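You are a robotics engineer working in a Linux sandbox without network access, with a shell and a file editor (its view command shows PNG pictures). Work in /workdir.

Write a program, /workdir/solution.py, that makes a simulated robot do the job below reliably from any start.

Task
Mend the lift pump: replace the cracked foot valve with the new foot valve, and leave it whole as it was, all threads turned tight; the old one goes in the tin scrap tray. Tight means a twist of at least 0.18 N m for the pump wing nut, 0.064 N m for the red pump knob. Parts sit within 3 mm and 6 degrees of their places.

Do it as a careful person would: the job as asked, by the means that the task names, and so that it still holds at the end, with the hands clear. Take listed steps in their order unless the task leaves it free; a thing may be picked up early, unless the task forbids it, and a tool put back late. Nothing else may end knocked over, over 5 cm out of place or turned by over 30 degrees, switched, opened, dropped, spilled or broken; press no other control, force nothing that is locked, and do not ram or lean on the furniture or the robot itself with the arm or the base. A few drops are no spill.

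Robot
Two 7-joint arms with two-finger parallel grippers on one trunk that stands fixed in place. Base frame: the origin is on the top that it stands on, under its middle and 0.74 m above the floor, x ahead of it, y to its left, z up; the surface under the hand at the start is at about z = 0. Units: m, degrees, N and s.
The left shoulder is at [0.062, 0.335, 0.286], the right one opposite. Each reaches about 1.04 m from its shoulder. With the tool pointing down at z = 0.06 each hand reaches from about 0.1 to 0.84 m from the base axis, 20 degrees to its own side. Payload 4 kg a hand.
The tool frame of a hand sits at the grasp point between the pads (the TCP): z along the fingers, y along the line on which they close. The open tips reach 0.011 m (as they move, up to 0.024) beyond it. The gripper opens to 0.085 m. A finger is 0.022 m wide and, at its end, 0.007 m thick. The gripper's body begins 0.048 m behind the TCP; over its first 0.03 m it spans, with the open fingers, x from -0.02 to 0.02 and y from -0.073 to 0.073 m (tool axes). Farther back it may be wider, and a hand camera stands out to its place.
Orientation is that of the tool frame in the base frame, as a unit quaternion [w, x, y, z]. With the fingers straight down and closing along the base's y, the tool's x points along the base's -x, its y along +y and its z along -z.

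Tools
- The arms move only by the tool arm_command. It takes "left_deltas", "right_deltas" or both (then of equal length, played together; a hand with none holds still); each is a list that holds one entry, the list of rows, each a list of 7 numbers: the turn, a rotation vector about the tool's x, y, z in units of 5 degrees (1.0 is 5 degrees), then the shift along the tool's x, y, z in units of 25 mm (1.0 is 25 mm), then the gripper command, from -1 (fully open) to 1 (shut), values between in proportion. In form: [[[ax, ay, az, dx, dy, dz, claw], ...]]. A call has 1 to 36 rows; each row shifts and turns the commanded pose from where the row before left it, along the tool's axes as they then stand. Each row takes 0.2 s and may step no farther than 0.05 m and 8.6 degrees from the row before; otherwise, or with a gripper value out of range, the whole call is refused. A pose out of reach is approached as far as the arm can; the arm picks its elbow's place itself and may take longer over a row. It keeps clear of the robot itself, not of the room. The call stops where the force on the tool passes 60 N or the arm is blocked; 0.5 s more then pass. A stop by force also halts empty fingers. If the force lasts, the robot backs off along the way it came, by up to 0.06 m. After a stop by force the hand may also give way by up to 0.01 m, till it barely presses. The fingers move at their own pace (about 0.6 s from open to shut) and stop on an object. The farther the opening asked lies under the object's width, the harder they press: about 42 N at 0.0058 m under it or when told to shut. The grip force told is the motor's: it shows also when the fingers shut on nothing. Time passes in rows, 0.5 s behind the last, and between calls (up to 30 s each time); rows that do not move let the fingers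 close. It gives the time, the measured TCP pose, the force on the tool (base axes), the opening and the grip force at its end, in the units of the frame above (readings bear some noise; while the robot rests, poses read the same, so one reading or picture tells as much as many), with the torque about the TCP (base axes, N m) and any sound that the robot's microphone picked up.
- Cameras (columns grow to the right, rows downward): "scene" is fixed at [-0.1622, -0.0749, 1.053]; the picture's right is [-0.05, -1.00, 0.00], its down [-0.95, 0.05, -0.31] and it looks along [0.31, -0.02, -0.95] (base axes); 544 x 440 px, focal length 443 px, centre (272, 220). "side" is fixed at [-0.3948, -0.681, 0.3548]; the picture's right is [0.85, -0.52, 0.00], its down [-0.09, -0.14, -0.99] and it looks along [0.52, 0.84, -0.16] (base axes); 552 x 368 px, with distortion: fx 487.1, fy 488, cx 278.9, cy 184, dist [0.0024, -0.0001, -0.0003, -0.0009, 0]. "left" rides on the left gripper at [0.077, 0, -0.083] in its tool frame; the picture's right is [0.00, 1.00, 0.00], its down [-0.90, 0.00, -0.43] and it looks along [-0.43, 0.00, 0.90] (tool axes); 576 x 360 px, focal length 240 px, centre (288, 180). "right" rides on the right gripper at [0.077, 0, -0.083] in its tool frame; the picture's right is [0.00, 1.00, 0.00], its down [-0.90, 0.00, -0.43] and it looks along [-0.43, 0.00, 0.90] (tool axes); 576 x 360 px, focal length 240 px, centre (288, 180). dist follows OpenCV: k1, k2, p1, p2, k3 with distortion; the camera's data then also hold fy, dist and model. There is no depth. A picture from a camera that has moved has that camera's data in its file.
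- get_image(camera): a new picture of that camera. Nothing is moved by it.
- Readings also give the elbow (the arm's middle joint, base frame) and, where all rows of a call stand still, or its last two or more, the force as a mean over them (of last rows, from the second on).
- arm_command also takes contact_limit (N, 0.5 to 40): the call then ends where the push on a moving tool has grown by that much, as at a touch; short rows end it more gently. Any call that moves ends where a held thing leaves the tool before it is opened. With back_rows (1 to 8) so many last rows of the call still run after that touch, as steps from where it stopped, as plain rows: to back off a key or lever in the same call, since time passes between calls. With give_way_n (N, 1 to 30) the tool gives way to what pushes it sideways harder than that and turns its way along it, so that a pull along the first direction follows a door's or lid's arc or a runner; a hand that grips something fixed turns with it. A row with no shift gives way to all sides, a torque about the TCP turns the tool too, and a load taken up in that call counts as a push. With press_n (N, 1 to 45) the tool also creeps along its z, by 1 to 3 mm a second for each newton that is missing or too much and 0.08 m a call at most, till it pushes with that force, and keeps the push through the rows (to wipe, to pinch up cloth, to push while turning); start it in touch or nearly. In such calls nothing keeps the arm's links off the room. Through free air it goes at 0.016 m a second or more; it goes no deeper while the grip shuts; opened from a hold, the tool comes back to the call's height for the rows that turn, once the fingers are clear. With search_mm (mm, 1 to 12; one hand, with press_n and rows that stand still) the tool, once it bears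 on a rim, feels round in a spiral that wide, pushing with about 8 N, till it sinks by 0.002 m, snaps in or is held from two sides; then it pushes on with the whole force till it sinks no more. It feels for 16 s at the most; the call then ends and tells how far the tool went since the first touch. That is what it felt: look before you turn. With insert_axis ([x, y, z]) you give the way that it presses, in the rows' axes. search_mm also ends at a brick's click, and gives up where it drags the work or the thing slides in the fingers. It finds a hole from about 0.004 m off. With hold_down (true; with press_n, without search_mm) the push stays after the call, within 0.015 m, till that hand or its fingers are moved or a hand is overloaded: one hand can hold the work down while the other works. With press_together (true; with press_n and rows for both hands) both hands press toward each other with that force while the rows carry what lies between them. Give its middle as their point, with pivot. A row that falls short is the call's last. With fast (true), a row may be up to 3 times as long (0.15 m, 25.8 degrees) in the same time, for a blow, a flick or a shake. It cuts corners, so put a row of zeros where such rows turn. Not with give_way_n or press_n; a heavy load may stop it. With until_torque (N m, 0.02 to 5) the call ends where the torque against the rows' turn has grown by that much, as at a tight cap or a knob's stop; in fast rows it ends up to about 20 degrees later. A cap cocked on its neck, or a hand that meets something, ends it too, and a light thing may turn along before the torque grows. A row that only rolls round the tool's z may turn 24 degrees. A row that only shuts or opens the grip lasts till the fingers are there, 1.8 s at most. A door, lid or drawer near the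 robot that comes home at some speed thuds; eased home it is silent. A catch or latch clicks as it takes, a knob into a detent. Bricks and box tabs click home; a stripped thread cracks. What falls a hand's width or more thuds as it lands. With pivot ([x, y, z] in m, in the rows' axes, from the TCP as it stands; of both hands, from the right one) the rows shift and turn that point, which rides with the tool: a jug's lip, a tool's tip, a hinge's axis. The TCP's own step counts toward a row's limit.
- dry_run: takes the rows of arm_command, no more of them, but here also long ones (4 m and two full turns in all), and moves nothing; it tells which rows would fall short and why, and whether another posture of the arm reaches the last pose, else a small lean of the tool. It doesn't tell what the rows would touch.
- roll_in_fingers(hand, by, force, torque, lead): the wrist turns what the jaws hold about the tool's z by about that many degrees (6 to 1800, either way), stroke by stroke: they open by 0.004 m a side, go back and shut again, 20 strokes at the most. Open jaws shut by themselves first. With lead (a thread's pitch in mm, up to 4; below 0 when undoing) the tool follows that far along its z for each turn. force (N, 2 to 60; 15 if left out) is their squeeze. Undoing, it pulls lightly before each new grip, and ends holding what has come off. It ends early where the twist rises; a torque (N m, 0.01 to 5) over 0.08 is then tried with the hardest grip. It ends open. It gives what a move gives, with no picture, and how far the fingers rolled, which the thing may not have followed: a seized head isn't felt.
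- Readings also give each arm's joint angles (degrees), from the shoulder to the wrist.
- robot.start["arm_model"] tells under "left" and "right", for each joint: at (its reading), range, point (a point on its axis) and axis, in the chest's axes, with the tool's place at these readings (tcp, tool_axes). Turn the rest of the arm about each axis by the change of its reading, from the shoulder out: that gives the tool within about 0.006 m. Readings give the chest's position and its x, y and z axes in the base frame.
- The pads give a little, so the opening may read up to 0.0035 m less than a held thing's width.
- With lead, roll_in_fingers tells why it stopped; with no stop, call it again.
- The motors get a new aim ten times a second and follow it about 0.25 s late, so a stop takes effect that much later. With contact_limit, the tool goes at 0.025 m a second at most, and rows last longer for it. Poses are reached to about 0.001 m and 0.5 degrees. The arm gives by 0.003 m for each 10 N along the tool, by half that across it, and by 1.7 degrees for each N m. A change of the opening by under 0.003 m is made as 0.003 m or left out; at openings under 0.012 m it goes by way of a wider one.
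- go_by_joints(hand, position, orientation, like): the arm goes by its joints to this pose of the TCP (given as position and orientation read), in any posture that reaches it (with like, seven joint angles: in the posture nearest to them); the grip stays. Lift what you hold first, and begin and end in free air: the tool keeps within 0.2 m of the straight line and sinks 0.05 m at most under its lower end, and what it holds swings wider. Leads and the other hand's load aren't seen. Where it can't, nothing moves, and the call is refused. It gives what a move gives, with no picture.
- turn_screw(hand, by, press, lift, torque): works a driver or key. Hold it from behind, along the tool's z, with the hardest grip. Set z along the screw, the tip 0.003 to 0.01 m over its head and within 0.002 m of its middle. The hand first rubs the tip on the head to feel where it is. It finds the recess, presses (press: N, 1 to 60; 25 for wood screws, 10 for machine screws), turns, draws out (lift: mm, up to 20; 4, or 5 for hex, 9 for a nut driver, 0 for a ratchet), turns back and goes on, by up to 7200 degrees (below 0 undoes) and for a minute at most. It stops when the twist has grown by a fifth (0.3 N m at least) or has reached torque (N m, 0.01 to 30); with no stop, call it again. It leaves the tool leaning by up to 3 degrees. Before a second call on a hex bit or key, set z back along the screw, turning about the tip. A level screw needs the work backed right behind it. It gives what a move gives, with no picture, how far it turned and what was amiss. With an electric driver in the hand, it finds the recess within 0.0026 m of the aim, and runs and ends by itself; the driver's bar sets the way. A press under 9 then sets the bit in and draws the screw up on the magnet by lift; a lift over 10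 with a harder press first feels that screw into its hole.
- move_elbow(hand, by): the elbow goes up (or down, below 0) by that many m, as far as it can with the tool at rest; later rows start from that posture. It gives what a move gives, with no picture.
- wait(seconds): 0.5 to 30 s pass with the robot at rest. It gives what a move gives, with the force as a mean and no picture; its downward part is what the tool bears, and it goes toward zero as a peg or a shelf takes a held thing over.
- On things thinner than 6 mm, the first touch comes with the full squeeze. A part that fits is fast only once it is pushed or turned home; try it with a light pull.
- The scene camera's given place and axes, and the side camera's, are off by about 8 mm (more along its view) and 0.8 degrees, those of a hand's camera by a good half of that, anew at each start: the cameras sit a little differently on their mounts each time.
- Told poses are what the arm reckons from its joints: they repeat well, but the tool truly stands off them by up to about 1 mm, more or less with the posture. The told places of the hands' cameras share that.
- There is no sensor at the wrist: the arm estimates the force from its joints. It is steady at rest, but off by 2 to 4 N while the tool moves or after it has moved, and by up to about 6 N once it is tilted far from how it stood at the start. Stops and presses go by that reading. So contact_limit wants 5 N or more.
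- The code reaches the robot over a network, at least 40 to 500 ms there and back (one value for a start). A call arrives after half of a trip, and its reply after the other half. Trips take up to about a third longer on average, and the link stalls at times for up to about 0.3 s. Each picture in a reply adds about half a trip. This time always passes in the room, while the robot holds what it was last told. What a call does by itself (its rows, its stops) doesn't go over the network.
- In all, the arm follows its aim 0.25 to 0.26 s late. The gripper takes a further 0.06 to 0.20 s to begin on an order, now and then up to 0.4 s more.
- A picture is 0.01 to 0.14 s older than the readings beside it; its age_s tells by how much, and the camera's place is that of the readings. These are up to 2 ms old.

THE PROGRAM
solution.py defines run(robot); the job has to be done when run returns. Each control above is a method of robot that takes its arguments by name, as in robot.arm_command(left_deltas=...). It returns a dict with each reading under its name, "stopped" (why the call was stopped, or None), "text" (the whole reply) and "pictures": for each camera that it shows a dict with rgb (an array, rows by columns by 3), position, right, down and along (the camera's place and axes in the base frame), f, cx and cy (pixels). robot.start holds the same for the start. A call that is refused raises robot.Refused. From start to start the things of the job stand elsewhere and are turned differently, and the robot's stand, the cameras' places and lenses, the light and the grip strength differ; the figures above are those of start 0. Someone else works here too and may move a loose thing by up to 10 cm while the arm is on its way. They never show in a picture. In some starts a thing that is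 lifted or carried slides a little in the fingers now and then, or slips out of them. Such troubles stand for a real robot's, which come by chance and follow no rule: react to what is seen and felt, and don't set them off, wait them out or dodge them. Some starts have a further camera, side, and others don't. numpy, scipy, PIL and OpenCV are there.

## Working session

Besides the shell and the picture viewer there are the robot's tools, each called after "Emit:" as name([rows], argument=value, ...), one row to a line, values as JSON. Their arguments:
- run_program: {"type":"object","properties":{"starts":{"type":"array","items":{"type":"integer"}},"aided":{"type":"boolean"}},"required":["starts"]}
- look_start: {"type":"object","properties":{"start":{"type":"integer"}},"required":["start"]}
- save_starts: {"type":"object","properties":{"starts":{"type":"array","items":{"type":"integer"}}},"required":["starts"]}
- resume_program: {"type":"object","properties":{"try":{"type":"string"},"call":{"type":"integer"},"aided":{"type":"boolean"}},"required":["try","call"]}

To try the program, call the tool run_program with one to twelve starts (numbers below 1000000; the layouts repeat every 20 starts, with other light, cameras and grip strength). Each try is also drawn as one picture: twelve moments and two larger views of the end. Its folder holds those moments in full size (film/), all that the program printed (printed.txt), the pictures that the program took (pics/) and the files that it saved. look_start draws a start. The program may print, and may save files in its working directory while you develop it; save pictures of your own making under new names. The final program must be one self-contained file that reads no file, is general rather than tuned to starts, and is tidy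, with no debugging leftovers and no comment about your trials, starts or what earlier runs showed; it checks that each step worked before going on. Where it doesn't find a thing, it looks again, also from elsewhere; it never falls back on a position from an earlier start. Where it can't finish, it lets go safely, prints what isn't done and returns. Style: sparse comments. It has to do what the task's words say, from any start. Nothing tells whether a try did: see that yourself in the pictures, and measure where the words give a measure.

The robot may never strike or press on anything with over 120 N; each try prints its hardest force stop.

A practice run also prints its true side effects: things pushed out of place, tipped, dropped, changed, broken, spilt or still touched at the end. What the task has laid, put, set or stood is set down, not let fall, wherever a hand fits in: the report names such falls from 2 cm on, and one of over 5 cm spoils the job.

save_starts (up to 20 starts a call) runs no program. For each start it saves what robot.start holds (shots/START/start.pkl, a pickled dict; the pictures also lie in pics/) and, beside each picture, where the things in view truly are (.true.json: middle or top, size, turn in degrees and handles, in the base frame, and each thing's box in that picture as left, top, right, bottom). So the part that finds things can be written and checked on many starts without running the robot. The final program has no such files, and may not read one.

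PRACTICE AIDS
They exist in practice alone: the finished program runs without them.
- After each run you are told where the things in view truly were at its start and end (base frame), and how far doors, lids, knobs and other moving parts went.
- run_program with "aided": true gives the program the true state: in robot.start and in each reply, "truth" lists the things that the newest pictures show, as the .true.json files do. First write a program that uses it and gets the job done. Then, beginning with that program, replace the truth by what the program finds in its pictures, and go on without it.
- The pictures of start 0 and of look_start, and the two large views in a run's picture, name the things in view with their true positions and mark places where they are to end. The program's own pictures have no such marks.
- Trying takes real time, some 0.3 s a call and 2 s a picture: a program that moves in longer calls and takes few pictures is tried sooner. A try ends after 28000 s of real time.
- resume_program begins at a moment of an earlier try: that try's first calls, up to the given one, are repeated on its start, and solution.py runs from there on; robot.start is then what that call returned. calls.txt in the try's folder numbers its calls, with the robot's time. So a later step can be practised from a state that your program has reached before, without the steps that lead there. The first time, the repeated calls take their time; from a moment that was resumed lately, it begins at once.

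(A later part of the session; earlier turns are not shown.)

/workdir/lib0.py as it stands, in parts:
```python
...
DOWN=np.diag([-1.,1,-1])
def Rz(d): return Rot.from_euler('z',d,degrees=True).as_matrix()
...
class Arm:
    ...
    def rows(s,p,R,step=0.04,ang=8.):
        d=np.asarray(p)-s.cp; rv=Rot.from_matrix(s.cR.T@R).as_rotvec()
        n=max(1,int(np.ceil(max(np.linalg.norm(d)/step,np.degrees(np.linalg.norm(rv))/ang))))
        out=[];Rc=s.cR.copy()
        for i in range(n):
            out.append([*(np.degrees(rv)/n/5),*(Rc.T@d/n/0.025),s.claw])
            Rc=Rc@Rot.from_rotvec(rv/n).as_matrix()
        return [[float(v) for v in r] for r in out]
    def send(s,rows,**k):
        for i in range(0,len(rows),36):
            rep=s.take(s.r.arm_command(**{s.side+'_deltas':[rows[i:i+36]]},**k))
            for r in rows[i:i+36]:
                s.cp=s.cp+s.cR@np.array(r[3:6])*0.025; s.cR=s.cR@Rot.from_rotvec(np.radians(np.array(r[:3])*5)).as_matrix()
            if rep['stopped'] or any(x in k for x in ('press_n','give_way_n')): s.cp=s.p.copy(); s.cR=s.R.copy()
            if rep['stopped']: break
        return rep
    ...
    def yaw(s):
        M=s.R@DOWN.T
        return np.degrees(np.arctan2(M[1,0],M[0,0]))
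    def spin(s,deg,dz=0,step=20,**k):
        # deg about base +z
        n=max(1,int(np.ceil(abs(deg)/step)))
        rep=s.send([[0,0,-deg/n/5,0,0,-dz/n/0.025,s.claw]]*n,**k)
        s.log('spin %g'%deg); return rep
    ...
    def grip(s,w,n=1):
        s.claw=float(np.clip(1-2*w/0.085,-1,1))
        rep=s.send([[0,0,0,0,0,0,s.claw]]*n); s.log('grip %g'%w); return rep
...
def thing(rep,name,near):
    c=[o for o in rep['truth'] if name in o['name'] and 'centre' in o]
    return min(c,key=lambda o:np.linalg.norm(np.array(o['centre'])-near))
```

View /workdir/v/a.png

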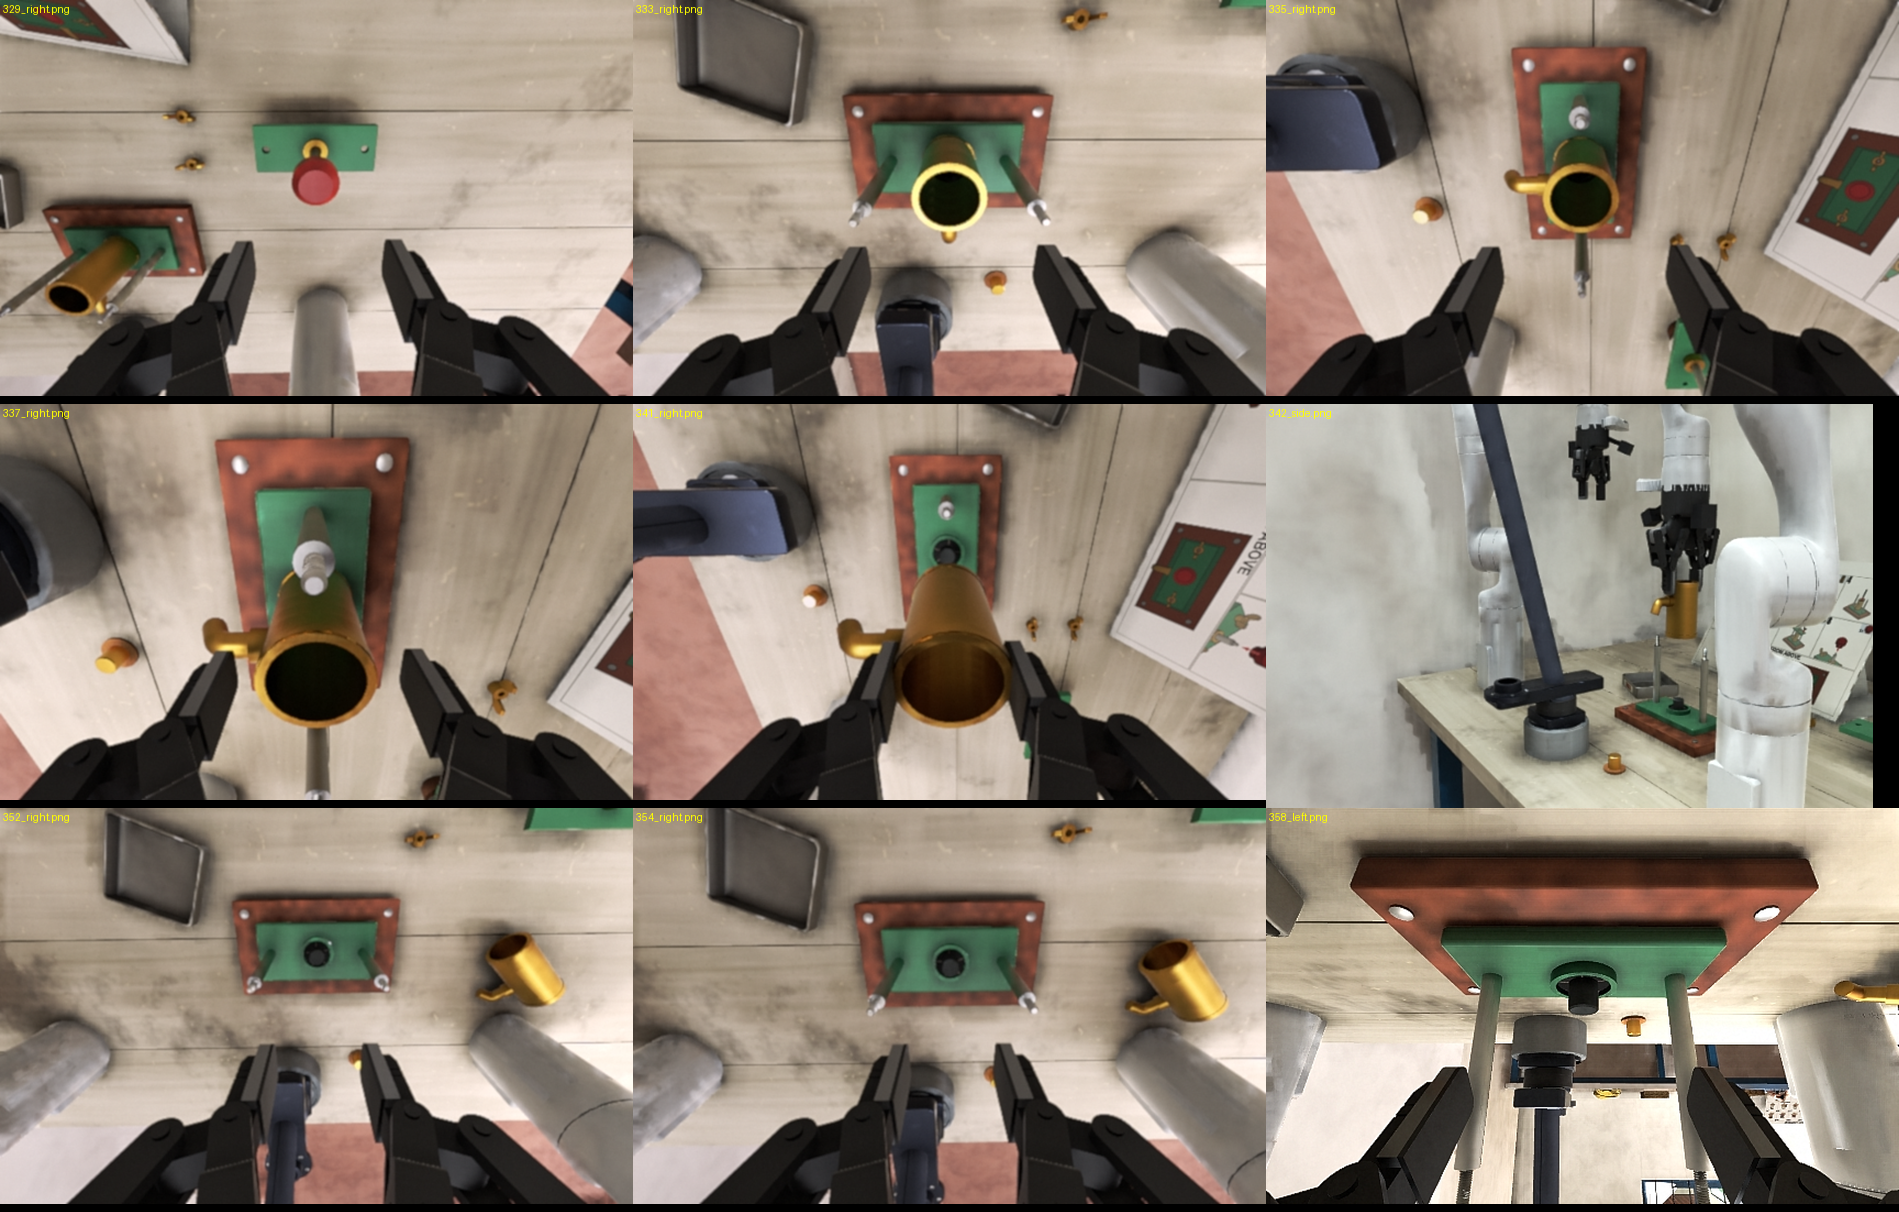

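```bash
cd /workdir; cat > e1.py <<'E'
def nut(A,tag):
    o=thing(A.rep,'nut',np.array([0.21,-0.101,0.15]))
    extra=[l for l in A.rep['text'].split('\n') if not l.startswith(('left','right','chest','time','stopped'))]
    print(tag,A.p,'y%.1f'%A.yaw(),A.gap,A.f,A.t[2],'|',o['centre'],o['yaw'],o['tilt'],(A.rep['stopped'] or '')[:90],extra)
def run(robot):
    A=Arm(robot,'right')
    c=np.array([0.21,-0.045,0.0]); n=c+[0,-0.056,0]
    A.quiet=True
    A.cp=n+[0,0,0.197]; A.cR=Rz(-45)@DOWN; A.claw=1-2*0.010/0.085
    for d in ([0.001,0,0],[0.002,0,0],[0,0.002,0],[0,-0.003,0],[0,0,0]):
        A.send(A.rows(n+d+[0,0,0.182],Rz(-45)@DOWN))
        A.send(A.rows(n+d+[0,0,0.170],Rz(-45)@DOWN,0.001),contact_limit=6); nut(A,str(d))
        A.cp[:2]=(n+d)[:2]; A.cR=Rz(-45)@DOWN
    for k in range(30):
        if k:
            A.grip(0.045); A.spin(90); A.grip(0.035 if k%2 else 0.010)
        R0=A.cR; p0=A.cp.copy()
        A.spin(-90,dz=-0.0005 if k%2 and k<24 else 0,step=18 if k<19 else 3,**({} if k<19 else dict(until_torque=0.15)))
        if k<4 or k>17: nut(A,k)
        if A.rep['stopped']: break
        if k==0:
            A.send(A.rows(A.cp+[0,0,0.003],A.cR)); nut(A,'pull'); A.send(A.rows(A.cp-[0,0,0.003],A.cR))
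    for i in range(14):
        A.spin(-1); nut(A,'more')
E
cat lib0.py e1.py > solution.py
```

```text
(no output)
```

Emit:
resume_program(try="009_start0", call=128, aided=true)

```text
start 0: the program ran to its end; ended at 325 s after 103 calls; force stops 0; side effects: pump nut1 is still touched; picture: runs/012_start0/film.png
truly, at the start (base frame, m): new foot valve middle [0.031, -0.11, 0.011], turned -149.0 degrees; pump barrel middle [0.19, -0.045, 0.075], turned -90.0 degrees; pump plunger middle [0.21, -0.045, 0.119], turned -90.0 degrees; white rod guide middle [0.21, -0.045, 0.123], turned -90.0 degrees; pump cover middle [0.21, -0.045, 0.142], turned -90.0 degrees; pump wing nut middle [0.21, 0.011, 0.153], turned -90.0 degrees; pump wing nut middle [0.21, -0.101, 0.153], turned -90.0 degrees; red pump knob middle [0.21, -0.045, 0.195], turned -90.0 degrees; tin scrap tray top [0.3, 0.136, 0.004], turned -111.0 degrees; leaflet middle [0.575, 0.014, 0.133], turned -99.0 degrees; tin scrap tray middle [0.3, 0.136, 0.012], turned -111.0 degrees
truly, at the end (base frame, m): new foot valve middle [0.031, -0.11, 0.011], turned -149.0 degrees; pump barrel middle [0.19, -0.045, 0.075], turned -90.0 degrees; pump plunger middle [0.21, -0.045, 0.119], turned -90.0 degrees; white rod guide middle [0.21, -0.045, 0.123], turned -90.0 degrees; pump cover middle [0.21, -0.045, 0.142], turned -90.0 degrees; pump wing nut middle [0.21, 0.011, 0.153], turned -90.0 degrees; pump wing nut middle [0.21, -0.101, 0.155], turned 152.0 degrees; red pump knob middle [0.21, -0.045, 0.195], turned -90.0 degrees; tin scrap tray top [0.3, 0.136, 0.004], turned -111.0 degrees; tin scrap tray middle [0.3, 0.136, 0.012], turned -111.0 degrees; leaflet middle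 [0.575, 0.014, 0.133], turned -99.0 degrees
orce on the tool changed by as much as was asked; the  []
[0, 0, 0] [ 0.2098 -0.1009  0.1751] y-45.0 0.0145 [-0.2  0.9  2.2] -0.15 | [0.21, -0.101, 0.159] -32.0 0 stopped in row 9 (right hand): the force on the tool changed by as much as was asked; the  []
0 [ 0.2098 -0.1011  0.1747] y-135.3 0.014 [-1.2 -3.8 -0.5] 0.28 | [0.21, -0.101, 0.159] -113.0 0  []
pull [ 0.2098 -0.1011  0.1747] y-135.2 0.014 [-1.5 -3.  -6.1] 0.22 | [0.21, -0.101, 0.159] -113.0 0  []
1 [ 0.2105 -0.1004  0.1752] y-135.3 0.0352 [ 0.  -1.7  2.1] -0.18 | [0.21, -0.101, 0.159] -113.0 0  []
2 [ 0.2098 -0.1012  0.1744] y-135.1 0.014 [ 0.4 -1.6  0.6] 0.03 | [0.21, -0.101, 0.159] -157.0 0  []
3 [ 0.2099 -0.1012  0.1742] y-135.2 0.0363 [-0.5 -0.9  1.4] 0.05 | [0.21, -0.101, 0.159] 112.0 0  []
18 [ 0.2099 -0.1011  0.1703] y-135.2 0.014 [ 0.3 -0.6  0.9] 0.04 | [0.21, -0.101, 0.155] -157.0 0  []
19 [ 0.2098 -0.101   0.1708] y-79.6 0.0361 [-2.  -0.4  0.1] 0.16 | [0.21, -0.101, 0.155] 166.0 0 stopped in row 13 (right hand): the torque grew by the amount asked; the commanded pose is []
more [ 0.2098 -0.101   0.1708] y-80.6 0.0361 [-1.7  0.2 -0.4] 0.11 | [0.21, -0.101, 0.155] 165.0 0  []
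more [ 0.2098 -0.101   0.1708] y-81.6 0.0361 [-1.9 -0.1  0.3] 0.17 | [0.21, -0.101, 0.155] 164.0 0  []
more [ 0.2098 -0.101   0.1708] y-82.6 0.0361 [-1.8 -0.2  0.4] 0.14 | [0.21, -0.101, 0.155] 163.0 0  []
more [ 0.2098 -0.101   0.1708] y-83.5 0.0361 [-1.1  0.1  0.7] 0.18 | [0.21, -0.101, 0.155] 162.0 0  []
more [ 0.2098 -0.101   0.1708] y-84.8 0.0361 [-1.3  0.5  0.6] 0.19 | [0.21, -0.101, 0.155] 161.0 0  []
more [ 0.2098 -0.101   0.1708] y-85.5 0.0361 [-1.2  0.6  0.9] 0.19 | [0.21, -0.101, 0.155] 160.0 0  []
more [ 0.2098 -0.101   0.1708] y-86.9 0.0361 [-1.1  0.4  1. ] 0.2 | [0.21, -0.101, 0.155] 159.0 0  []
more [ 0.2098 -0.101   0.1708] y-87.9 0.0361 [-0.8  0.2  1.1] 0.2 | [0.21, -0.101, 0.155] 158.0 0  []
more [ 0.2098 -0.101   0.1708] y-88.9 0.0361 [-0.2  0.   0.8] 0.23 | [0.21, -0.101, 0.155] 157.0 0  []
more [ 0.2098 -0.101   0.1707] y-89.6 0.0361 [-0.6 -0.1  1.3] 0.25 | [0.21, -0.101, 0.155] 156.0 0  []
more [ 0.2099 -0.101   0.1707] y-91.0 0.0361 [-0.6  0.1  1. ] 0.19 | [0.21, -0.101, 0.155] 155.0 0  []
more [ 0.2099 -0.101   0.1707] y-91.6 0.0361 [-0.2 -0.5  1.3] 0.21 | [0.21, -0.101, 0.155] 154.0 0  []
more [ 0.2099 -0.101   0.1707] y-92.8 0.0361 [ 0.  -0.5  1.3] 0.16 | [0.21, -0.101, 0.155] 153.0 0  []
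more [ 0.2098 -0.101   0.1707] y-93.7 0.0361 [ 0.2 -0.7  0.8] 0.22 | [0.21, -0.101, 0.155] 152.0 0  []
```

```bash
cd /workdir; d=$(ls -d runs/* | tail -1); head -16 $d/printed.txt | cut -c1-200
```

```text
[0.001, 0, 0] [ 0.2111 -0.1007  0.1771] y-45.0 0.0147 [-0.2 -0.4  2.8] 0.31 | [0.212, -0.101, 0.161] -40.0 0 stopped in row 9 (right hand): the force on the tool changed by as much as was asked; the  
[0.002, 0, 0] [ 0.2122 -0.1004  0.1771] y-45.0 0.0147 [-1.3 -2.   1.5] 0.14 | [0.213, -0.101, 0.161] -40.0 0 stopped in row 8 (right hand): the force on the tool changed by as much as was asked; the  
[0, 0.002, 0] [ 0.2102 -0.099   0.1771] y-45.0 0.0147 [-1.8 -0.9  1.8] 0.04 | [0.211, -0.099, 0.161] -40.0 0 stopped in row 7 (right hand): the force on the tool changed by as much as was asked; the  
[0, -0.003, 0] [ 0.2105 -0.1036  0.177 ] y-45.0 0.0147 [-0.7 -0.5  1.6] -0.04 | [0.211, -0.104, 0.161] -40.0 0 stopped in row 8 (right hand): the force on the tool changed by as much as was asked; the
[0, 0, 0] [ 0.2098 -0.1009  0.1751] y-45.0 0.0145 [-0.2  0.9  2.2] -0.15 | [0.21, -0.101, 0.159] -32.0 0 stopped in row 9 (right hand): the force on the tool changed by as much as was asked; the  []
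0 [ 0.2098 -0.1011  0.1747] y-135.3 0.014 [-1.2 -3.8 -0.5] 0.28 | [0.21, -0.101, 0.159] -113.0 0  []
pull [ 0.2098 -0.1011  0.1747] y-135.2 0.014 [-1.5 -3.  -6.1] 0.22 | [0.21, -0.101, 0.159] -113.0 0  []
1 [ 0.2105 -0.1004  0.1752] y-135.3 0.0352 [ 0.  -1.7  2.1] -0.18 | [0.21, -0.101, 0.159] -113.0 0  []
2 [ 0.2098 -0.1012  0.1744] y-135.1 0.014 [ 0.4 -1.6  0.6] 0.03 | [0.21, -0.101, 0.159] -157.0 0  []
3 [ 0.2099 -0.1012  0.1742] y-135.2 0.0363 [-0.5 -0.9  1.4] 0.05 | [0.21, -0.101, 0.159] 112.0 0  []
18 [ 0.2099 -0.1011  0.1703] y-135.2 0.014 [ 0.3 -0.6  0.9] 0.04 | [0.21, -0.101, 0.155] -157.0 0  []
19 [ 0.2098 -0.101   0.1708] y-79.6 0.0361 [-2.  -0.4  0.1] 0.16 | [0.21, -0.101, 0.155] 166.0 0 stopped in row 13 (right hand): the torque grew by the amount asked; the commanded pose is []
more [ 0.2098 -0.101   0.1708] y-80.6 0.0361 [-1.7  0.2 -0.4] 0.11 | [0.21, -0.101, 0.155] 165.0 0  []
more [ 0.2098 -0.101   0.1708] y-81.6 0.0361 [-1.9 -0.1  0.3] 0.17 | [0.21, -0.101, 0.155] 164.0 0  []
more [ 0.2098 -0.101   0.1708] y-82.6 0.0361 [-1.8 -0.2  0.4] 0.14 | [0.21, -0.101, 0.155] 163.0 0  []
more [ 0.2098 -0.101   0.1708] y-83.5 0.0361 [-1.1  0.1  0.7] 0.18 | [0.21, -0.101, 0.155] 162.0 0  []
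```

```bash
cd /workdir; for d in runs/*; do echo $d $(stat -c '%y' $d/solution.py | cut -c12-19) $(stat -c '%y' $d/printed.txt | cut -c12-19) $(stat -c '%y' $d/film.png | cut -c12-19) $(tail -1 $d/calls.txt) $(ls $d/pics/*.png | wc -l); done; ls -la --time-style=full-iso runs/012_start0/pics | head -5; cat > e1.py <<'E'
def run(robot):
    A=Arm(robot,'right'); A.quiet=True
    t=time.time()
    for i in range(3):
        A.spin(-90); A.spin(90)
    print('sim',A.rep['time_s'],'real',time.time()-t, time.ctime())
E
cat lib0.py e1.py > solution.py
```

```text
runs/002_start0 06:17:25 06:18:24 00:00:00 19 21.9 s get_image 13
runs/003_start0 06:24:32 06:27:37 00:00:00 42 45.8 s get_image 11
runs/004_start0 06:29:26 06:30:58 00:00:00 25 33.9 s get_image 13
runs/005_start0 06:32:50 06:35:44 00:00:00 24 37.0 s get_image 9
runs/006_start0 06:38:01 06:45:07 00:00:00 41 86.1 s get_image 5
runs/007_start0 06:46:28 06:52:22 00:00:00 68 90.7 s get_image 12
runs/008_start0 06:55:07 07:03:27 00:00:00 104 147.2 s get_image 6
runs/009_start0 07:04:58 07:13:07 00:00:00 133 185.4 s get_image 5
runs/010_start0 07:15:27 07:27:19 00:00:00 275 426.9 s get_image 3
runs/011_start0 07:29:26 07:41:35 00:00:00 309 479.8 s get_image 10
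runs/012_start0 07:44:49 07:55:10 00:00:00 231 325.3 s arm_command 1
total 268
drwxr-xr-x 2 agent agent   4096 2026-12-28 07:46:24.151636894 +0000 .
drwxr-xr-x 4 agent agent   4096 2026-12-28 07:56:07.923304798 +0000 ..
-rw-r--r-- 1 agent agent    197 1970-01-01 00:00:00.000000000 +0000 158_right.json
-rw-r--r-- 1 agent agent 258188 1970-01-01 00:00:00.000000000 +0000 158_right.png
```

Emit:
run_program(starts=[0,20,40,60,80,100], aided=true)

```text
start 0: the program ran to its end; ended at 13 s after 6 calls; force stops 0; side effects: none; picture: runs/013_start0/film.png
truly, at the start (base frame, m): new foot valve middle [0.031, -0.11, 0.011], turned -149.0 degrees; pump barrel middle [0.19, -0.045, 0.075], turned -90.0 degrees; pump plunger middle [0.21, -0.045, 0.119], turned -90.0 degrees; white rod guide middle [0.21, -0.045, 0.123], turned -90.0 degrees; pump cover middle [0.21, -0.045, 0.142], turned -90.0 degrees; pump wing nut middle [0.21, 0.011, 0.153], turned -90.0 degrees; pump wing nut middle [0.21, -0.101, 0.153], turned -90.0 degrees; red pump knob middle [0.21, -0.045, 0.195], turned -90.0 degrees; tin scrap tray top [0.3, 0.136, 0.004], turned -111.0 degrees; leaflet middle [0.575, 0.014, 0.133], turned -99.0 degrees; tin scrap tray middle [0.3, 0.136, 0.012], turned -111.0 degrees
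truly, at the end (base frame, m): new foot valve middle [0.031, -0.11, 0.011], turned -149.0 degrees; pump barrel middle [0.19, -0.045, 0.075], turned -90.0 degrees; pump plunger middle [0.21, -0.045, 0.119], turned -90.0 degrees; white rod guide middle [0.21, -0.045, 0.123], turned -90.0 degrees; pump cover middle [0.21, -0.045, 0.142], turned -90.0 degrees; pump wing nut middle [0.21, 0.011, 0.153], turned -90.0 degrees; pump wing nut middle [0.21, -0.101, 0.153], turned -90.0 degrees; red pump knob middle [0.21, -0.045, 0.195], turned -90.0 degrees; tin scrap tray top [0.3, 0.136, 0.004], turned -111.0 degrees; leaflet middle [0.575, 0.014, 0.133], turned -99.0 degrees; tin scrap tray middle [0.3, 0.136, 0.012], turned -111.0 degrees
sim 13.0 real 30.363826513290405 Mon Dec 28 07:58:27 2026

start 20: the program ran to its end; ended at 13 s after 6 calls; force stops 0; side effects: none; picture: runs/013_start20/film.png
truly, at the start (base frame, m): new foot valve middle [0.031, -0.11, 0.011], turned -149.0 degrees; pump barrel middle [0.19, -0.045, 0.075], turned -90.0 degrees; pump plunger middle [0.21, -0.045, 0.119], turned -90.0 degrees; white rod guide middle [0.21, -0.045, 0.123], turned -90.0 degrees; pump cover middle [0.21, -0.045, 0.142], turned -90.0 degrees; pump wing nut middle [0.21, 0.011, 0.153], turned -90.0 degrees; pump wing nut middle [0.21, -0.101, 0.153], turned -90.0 degrees; red pump knob middle [0.21, -0.045, 0.195], turned -90.0 degrees; tin scrap tray top [0.3, 0.136, 0.004], turned -111.0 degrees; leaflet middle [0.575, 0.014, 0.133], turned -99.0 degrees; tin scrap tray middle [0.3, 0.136, 0.012], turned -111.0 degrees
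truly, at the end (base frame, m): new foot valve middle [0.031, -0.11, 0.011], turned -149.0 degrees; pump barrel middle [0.19, -0.045, 0.075], turned -90.0 degrees; pump plunger middle [0.21, -0.045, 0.119], turned -90.0 degrees; white rod guide middle [0.21, -0.045, 0.123], turned -90.0 degrees; pump cover middle [0.21, -0.045, 0.142], turned -90.0 degrees; pump wing nut middle [0.21, 0.011, 0.153], turned -90.0 degrees; pump wing nut middle [0.21, -0.101, 0.153], turned -90.0 degrees; red pump knob middle [0.21, -0.045, 0.195], turned -90.0 degrees; tin scrap tray top [0.3, 0.136, 0.004], turned -111.0 degrees; leaflet middle [0.575, 0.014, 0.133], turned -99.0 degrees; tin scrap tray middle [0.3, 0.136, 0.012], turned -111.0 degrees
sim 12.9 real 25.536675691604614 Mon Dec 28 07:58:22 2026

start 40: the program ran to its end; ended at 12 s after 6 calls; force stops 0; side effects: none; picture: runs/013_start40/film.png
truly, at the start (base frame, m): new foot valve middle [0.031, -0.11, 0.011], turned -149.0 degrees; pump barrel middle [0.19, -0.045, 0.075], turned -90.0 degrees; pump plunger middle [0.21, -0.045, 0.119], turned -90.0 degrees; white rod guide middle [0.21, -0.045, 0.123], turned -90.0 degrees; pump cover middle [0.21, -0.045, 0.142], turned -90.0 degrees; pump wing nut middle [0.21, 0.011, 0.153], turned -90.0 degrees; pump wing nut middle [0.21, -0.101, 0.153], turned -90.0 degrees; red pump knob middle [0.21, -0.045, 0.195], turned -90.0 degrees; tin scrap tray top [0.3, 0.136, 0.004], turned -111.0 degrees; leaflet middle [0.575, 0.014, 0.133], turned -99.0 degrees; tin scrap tray middle [0.3, 0.136, 0.012], turned -111.0 degrees
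truly, at the end (base frame, m): new foot valve middle [0.031, -0.11, 0.011], turned -149.0 degrees; pump barrel middle [0.19, -0.045, 0.075], turned -90.0 degrees; pump plunger middle [0.21, -0.045, 0.119], turned -90.0 degrees; white rod guide middle [0.21, -0.045, 0.123], turned -90.0 degrees; pump cover middle [0.21, -0.045, 0.142], turned -90.0 degrees; pump wing nut middle [0.21, 0.011, 0.153], turned -90.0 degrees; pump wing nut middle [0.21, -0.101, 0.153], turned -90.0 degrees; red pump knob middle [0.21, -0.045, 0.195], turned -90.0 degrees; tin scrap tray top [0.3, 0.136, 0.004], turned -111.0 degrees; leaflet middle [0.575, 0.014, 0.133], turned -99.0 degrees; tin scrap tray middle [0.3, 0.136, 0.012], turned -111.0 degrees
sim 11.5 real 25.984095335006714 Mon Dec 28 07:58:23 2026

start 60: the program ran to its end; ended at 12 s after 6 calls; force stops 0; side effects: none; picture: runs/013_start60/film.png
truly, at the start (base frame, m): new foot valve middle [0.031, -0.11, 0.011], turned -149.0 degrees; pump barrel middle [0.19, -0.045, 0.075], turned -90.0 degrees; pump plunger middle [0.21, -0.045, 0.119], turned -90.0 degrees; white rod guide middle [0.21, -0.045, 0.123], turned -90.0 degrees; pump cover middle [0.21, -0.045, 0.142], turned -90.0 degrees; pump wing nut middle [0.21, 0.011, 0.153], turned -90.0 degrees; pump wing nut middle [0.21, -0.101, 0.153], turned -90.0 degrees; red pump knob middle [0.21, -0.045, 0.195], turned -90.0 degrees; tin scrap tray top [0.3, 0.136, 0.004], turned -111.0 degrees; leaflet middle [0.575, 0.014, 0.133], turned -99.0 degrees; tin scrap tray middle [0.3, 0.136, 0.012], turned -111.0 degrees
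truly, at the end (base frame, m): new foot valve middle [0.031, -0.11, 0.011], turned -149.0 degrees; pump barrel middle [0.19, -0.045, 0.075], turned -90.0 degrees; pump plunger middle [0.21, -0.045, 0.119], turned -90.0 degrees; white rod guide middle [0.21, -0.045, 0.123], turned -90.0 degrees; pump cover middle [0.21, -0.045, 0.142], turned -90.0 degrees; pump wing nut middle [0.21, 0.011, 0.153], turned -90.0 degrees; pump wing nut middle [0.21, -0.101, 0.153], turned -90.0 degrees; red pump knob middle [0.21, -0.045, 0.195], turned -90.0 degrees; tin scrap tray top [0.3, 0.136, 0.004], turned -111.0 degrees; leaflet middle [0.575, 0.014, 0.133], turned -99.0 degrees; tin scrap tray middle [0.3, 0.136, 0.012], turned -111.0 degrees
sim 12.3 real 30.740477561950684 Mon Dec 28 07:58:27 2026

start 80: the program ran to its end; ended at 12 s after 6 calls; force stops 0; side effects: none; picture: runs/013_start80/film.png
truly, at the start (base frame, m): new foot valve middle [0.031, -0.11, 0.011], turned -149.0 degrees; pump barrel middle [0.19, -0.045, 0.075], turned -90.0 degrees; pump plunger middle [0.21, -0.045, 0.119], turned -90.0 degrees; pump cover middle [0.21, -0.045, 0.142], turned -90.0 degrees; pump wing nut middle [0.21, 0.011, 0.153], turned -90.0 degrees; pump wing nut middle [0.21, -0.101, 0.153], turned -90.0 degrees; red pump knob middle [0.21, -0.045, 0.195], turned -90.0 degrees; tin scrap tray top [0.3, 0.136, 0.004], turned -111.0 degrees; leaflet middle [0.575, 0.014, 0.133], turned -99.0 degrees; tin scrap tray middle [0.3, 0.136, 0.012], turned -111.0 degrees
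truly, at the end (base frame, m): new foot valve middle [0.031, -0.11, 0.011], turned -149.0 degrees; pump barrel middle [0.19, -0.045, 0.075], turned -90.0 degrees; pump plunger middle [0.21, -0.045, 0.119], turned -90.0 degrees; pump cover middle [0.21, -0.045, 0.142], turned -90.0 degrees; pump wing nut middle [0.21, 0.011, 0.153], turned -90.0 degrees; pump wing nut middle [0.21, -0.101, 0.153], turned -90.0 degrees; red pump knob middle [0.21, -0.045, 0.195], turned -90.0 degrees; tin scrap tray top [0.3, 0.136, 0.004], turned -111.0 degrees; leaflet middle [0.575, 0.014, 0.133], turned -99.0 degrees; tin scrap tray middle [0.3, 0.136, 0.012], turned -111.0 degrees
sim 12.5 real 25.214574098587036 Mon Dec 28 07:58:55 2026

start 100: the program ran to its end; ended at 12 s after 6 calls; force stops 0; side effects: none; picture: runs/013_start100/film.png
truly, at the start (base frame, m): new foot valve middle [0.031, -0.11, 0.011], turned -149.0 degrees; pump barrel middle [0.19, -0.045, 0.075], turned -90.0 degrees; pump plunger middle [0.21, -0.045, 0.119], turned -90.0 degrees; white rod guide middle [0.21, -0.045, 0.123], turned -90.0 degrees; pump cover middle [0.21, -0.045, 0.142], turned -90.0 degrees; pump wing nut middle [0.21, 0.011, 0.153], turned -90.0 degrees; pump wing nut middle [0.21, -0.101, 0.153], turned -90.0 degrees; red pump knob middle [0.21, -0.045, 0.195], turned -90.0 degrees; tin scrap tray top [0.3, 0.136, 0.004], turned -111.0 degrees; leaflet middle [0.575, 0.014, 0.133], turned -99.0 degrees; tin scrap tray middle [0.3, 0.136, 0.012], turned -111.0 degrees
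truly, at the end (base frame, m): new foot valve middle [0.031, -0.11, 0.011], turned -149.0 degrees; pump barrel middle [0.19, -0.045, 0.075], turned -90.0 degrees; pump plunger middle [0.21, -0.045, 0.119], turned -90.0 degrees; white rod guide middle [0.21, -0.045, 0.123], turned -90.0 degrees; pump cover middle [0.21, -0.045, 0.142], turned -90.0 degrees; pump wing nut middle [0.21, 0.011, 0.153], turned -90.0 degrees; pump wing nut middle [0.21, -0.101, 0.153], turned -90.0 degrees; red pump knob middle [0.21, -0.045, 0.195], turned -90.0 degrees; tin scrap tray top [0.3, 0.136, 0.004], turned -111.0 degrees; leaflet middle [0.575, 0.014, 0.133], turned -99.0 degrees; tin scrap tray middle [0.3, 0.136, 0.012], turned -111.0 degrees
sim 12.3 real 29.09732484817505 Mon Dec 28 07:59:02 2026
```

```bash
cd /workdir; for d in $(ls -d runs/* | tail -6); do cat $d/printed.txt; done
```

```text
sim 13.0 real 30.363826513290405 Mon Dec 28 07:58:27 2026
sim 12.3 real 29.09732484817505 Mon Dec 28 07:59:02 2026
sim 12.9 real 25.536675691604614 Mon Dec 28 07:58:22 2026
sim 11.5 real 25.984095335006714 Mon Dec 28 07:58:23 2026
sim 12.3 real 30.740477561950684 Mon Dec 28 07:58:27 2026
sim 12.5 real 25.214574098587036 Mon Dec 28 07:58:55 2026
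```

```bash
cd /workdir && ls && cat lib0.py && cat e1.py && cat geo.py && cat mont.py
```

```text
e1.py
geo.py
lib0.py
mont.py
pics
runs
shots
solution.py
start0
summ.py
v
import numpy as np, time
from scipy.spatial.transform import Rotation as Rot
from PIL import Image

def quat_R(q):
    return Rot.from_quat([q[1],q[2],q[3],q[0]]).as_matrix()
def R_quat(R):
    x,y,z,w=Rot.from_matrix(R).as_quat(); return [float(w),float(x),float(y),float(z)]
DOWN=np.diag([-1.,1,-1])
def Rz(d): return Rot.from_euler('z',d,degrees=True).as_matrix()
def Ry(d): return Rot.from_euler('y',d,degrees=True).as_matrix()
def Rx(d): return Rot.from_euler('x',d,degrees=True).as_matrix()

class Arm:
    def __init__(s,robot,side):
        s.r=robot; s.side=side; s.take(robot.start); s.cp=s.p.copy(); s.cR=s.R.copy(); s.claw=float(np.clip(1-2*s.gap/0.085,-1,1)) if robot.start[side+'_grasp_force']<5 else float(np.clip(1-2*(s.gap-0.006)/0.085,-1,1))
    def take(s,rep):
        s.rep=rep
        s.p=np.array(rep[s.side+'_position'],float); s.R=quat_R(rep[s.side+'_orientation'])
        s.f=np.array(rep[s.side+'_wrist_force']); s.t=np.array(rep[s.side+'_ft_torque'])
        s.gap=rep[s.side+'_finger_gap']; s.q=rep[s.side+'_joint angles']
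        return rep
    def rows(s,p,R,step=0.04,ang=8.):
        d=np.asarray(p)-s.cp; rv=Rot.from_matrix(s.cR.T@R).as_rotvec()
        n=max(1,int(np.ceil(max(np.linalg.norm(d)/step,np.degrees(np.linalg.norm(rv))/ang))))
        out=[];Rc=s.cR.copy()
        for i in range(n):
            out.append([*(np.degrees(rv)/n/5),*(Rc.T@d/n/0.025),s.claw])
            Rc=Rc@Rot.from_rotvec(rv/n).as_matrix()
        return [[float(v) for v in r] for r in out]
    def send(s,rows,**k):
        for i in range(0,len(rows),36):
            rep=s.take(s.r.arm_command(**{s.side+'_deltas':[rows[i:i+36]]},**k))
            for r in rows[i:i+36]:
                s.cp=s.cp+s.cR@np.array(r[3:6])*0.025; s.cR=s.cR@Rot.from_rotvec(np.radians(np.array(r[:3])*5)).as_matrix()
            if rep['stopped'] or any(x in k for x in ('press_n','give_way_n')): s.cp=s.p.copy(); s.cR=s.R.copy()
            if rep['stopped']: break
        return rep
    def move(s,p,R=None,step=0.04,**k):
        R=s.cR if R is None else R
        rep=s.send(s.rows(p,R,step),**k)
        print('move',s.side,np.round(p,4),'->',s.p,'rot err',np.round(np.degrees(Rot.from_matrix(s.R.T@R).as_rotvec()),2),s.q,'F',s.f,rep['stopped'])
        return rep
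    def joints(s,p,R,**k):
        rep=s.take(s.r.go_by_joints(hand=s.side,position=[float(v) for v in p],orientation=R_quat(R),**k))
        s.cp=np.array(p,float); s.cR=R.copy(); print('joints',s.side,np.round(p,4),'->',s.p,s.q,rep['stopped'])
        return rep
    def yaw(s):
        M=s.R@DOWN.T
        return np.degrees(np.arctan2(M[1,0],M[0,0]))
    def spin(s,deg,dz=0,step=20,**k):
        # deg about base +z
        n=max(1,int(np.ceil(abs(deg)/step)))
        rep=s.send([[0,0,-deg/n/5,0,0,-dz/n/0.025,s.claw]]*n,**k)
        s.log('spin %g'%deg); return rep
    quiet=False
    def log(s,tag):
        if s.quiet: return
        print(tag,s.side,'t',s.rep['time_s'],'p',s.p,'yaw %.1f'%s.yaw(),'j7',s.q[6],'F',s.f,'T',s.t,'gap',s.gap,'gf',s.rep[s.side+'_grasp_force'],s.rep['stopped'],[ (k,v) for k,v in s.rep.items() if 'sound' in k])
    def grip(s,w,n=1):
        s.claw=float(np.clip(1-2*w/0.085,-1,1))
        rep=s.send([[0,0,0,0,0,0,s.claw]]*n); s.log('grip %g'%w); return rep
    def exact(s,p,R=None,n=3,tol=0.0003):
        R=s.cR if R is None else R
        for i in range(n):
            s.move(p,R)
            if np.linalg.norm(s.p-p)<tol: break

def truth(robot,cam='scene',names=None):
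    rep=robot.get_image(camera=cam)
    for o in rep['truth']:
        if 'centre' in o and (names is None or any(n in o['name'] for n in names)): print('   TRUE',o['name'],o['centre'],o['size'],o['yaw'],o['tilt'],o['foot_top_z'])
    return rep
def lookat(cam,target,yaw):
    a=np.array(target)-np.array(cam); a/=np.linalg.norm(a)
    r=np.array([-np.sin(np.radians(yaw)),np.cos(np.radians(yaw)),0]); r-=a*(a@r); r/=np.linalg.norm(r)
    d=np.cross(a,r)
    C=np.array([[0,1,0],[-0.903,0,-0.4297],[-0.4297,0,0.903]])
    R=np.array([r,d,a]).T@C
    return np.array(cam)-R@np.array([0.077,0,-0.083]),R
def show(rep):
    print('\n'.join(l for l in rep['text'].split('\n') if not l.startswith(('left','chest','right_joint','right_elbow'))))
def thing(rep,name,near):
    c=[o for o in rep['truth'] if name in o['name'] and 'centre' in o]
    return min(c,key=lambda o:np.linalg.norm(np.array(o['centre'])-near))
def run(robot):
    A=Arm(robot,'right'); A.quiet=True
    t=time.time()
    for i in range(3):
        A.spin(-90); A.spin(90)
    print('sim',A.rep['time_s'],'real',time.time()-t, time.ctime())
import json, numpy as np, cv2
from PIL import Image
def load(path):
    d=json.load(open(path.replace('.png','.json'))); d={k:(np.array(v) if isinstance(v,list) else v) for k,v in d.items()}
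    d['rgb']=np.array(Image.open(path).convert('RGB')); return d
def proj(c,P):
    Q=np.asarray(P,float)-c['position']; z=Q@c['along']
    return np.stack([c['cx']+c['f']*(Q@c['right'])/z,c['cy']+c['f']*(Q@c['down'])/z],-1)
def rect(c,o,u,v,ru,rv,res=0.0001,grid=0.01):
    """resample plane o+a*u+b*v; a right, b up"""
    a=np.arange(ru[0],ru[1],res); b=np.arange(rv[1],rv[0],-res)
    P=np.array(o)+a[None,:,None]*np.array(u)+b[:,None,None]*np.array(v)
    m=(proj(c,P)-0.5).astype(np.float32)
    im=cv2.remap(c['rgb'],m[...,0],m[...,1],cv2.INTER_CUBIC)
    if grid:
        ov=im.copy()
        for g in np.arange(np.ceil(ru[0]/grid)*grid,ru[1],grid):
            x=int(round((g-ru[0])/res)); cv2.line(ov,(x,0),(x,im.shape[0]),(0,255,255),1); cv2.putText(im,'%d'%round(g*1000),(x+2,12),0,0.4,(0,0,255))
        for g in np.arange(np.ceil(rv[0]/grid)*grid,rv[1],grid):
            y=int(round((rv[1]-g)/res)); cv2.line(ov,(0,y),(im.shape[1],y),(0,255,255),1); cv2.putText(im,'%d'%round(g*1000),(2,y-2),0,0.4,(0,0,255))
        im=cv2.addWeighted(im,0.7,ov,0.3,0)
    return im
import sys
from PIL import Image, ImageDraw
def mont(files,out,cols,scale=1,labels=None):
    ims=[Image.open(f).convert('RGB') if isinstance(f,str) else f for f in files]
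    ims=[i.resize((int(i.width*scale),int(i.height*scale)),Image.LANCZOS) for i in ims]
    w=max(i.width for i in ims);h=max(i.height for i in ims)
    rows=(len(ims)+cols-1)//cols
    M=Image.new('RGB',(w*cols,h*rows))
    for k,i in enumerate(ims):
        M.paste(i,((k%cols)*w,(k//cols)*h))
        ImageDraw.Draw(M).text(((k%cols)*w+3,(k//cols)*h+3),str(labels[k]) if labels else str(k),fill=(255,255,0))
    M.save(out)
if __name__=='__main__':
    mont(sys.argv[4:],sys.argv[1],int(sys.argv[2]),float(sys.argv[3]),[f.split('/')[-1] for f in sys.argv[4:]])
```

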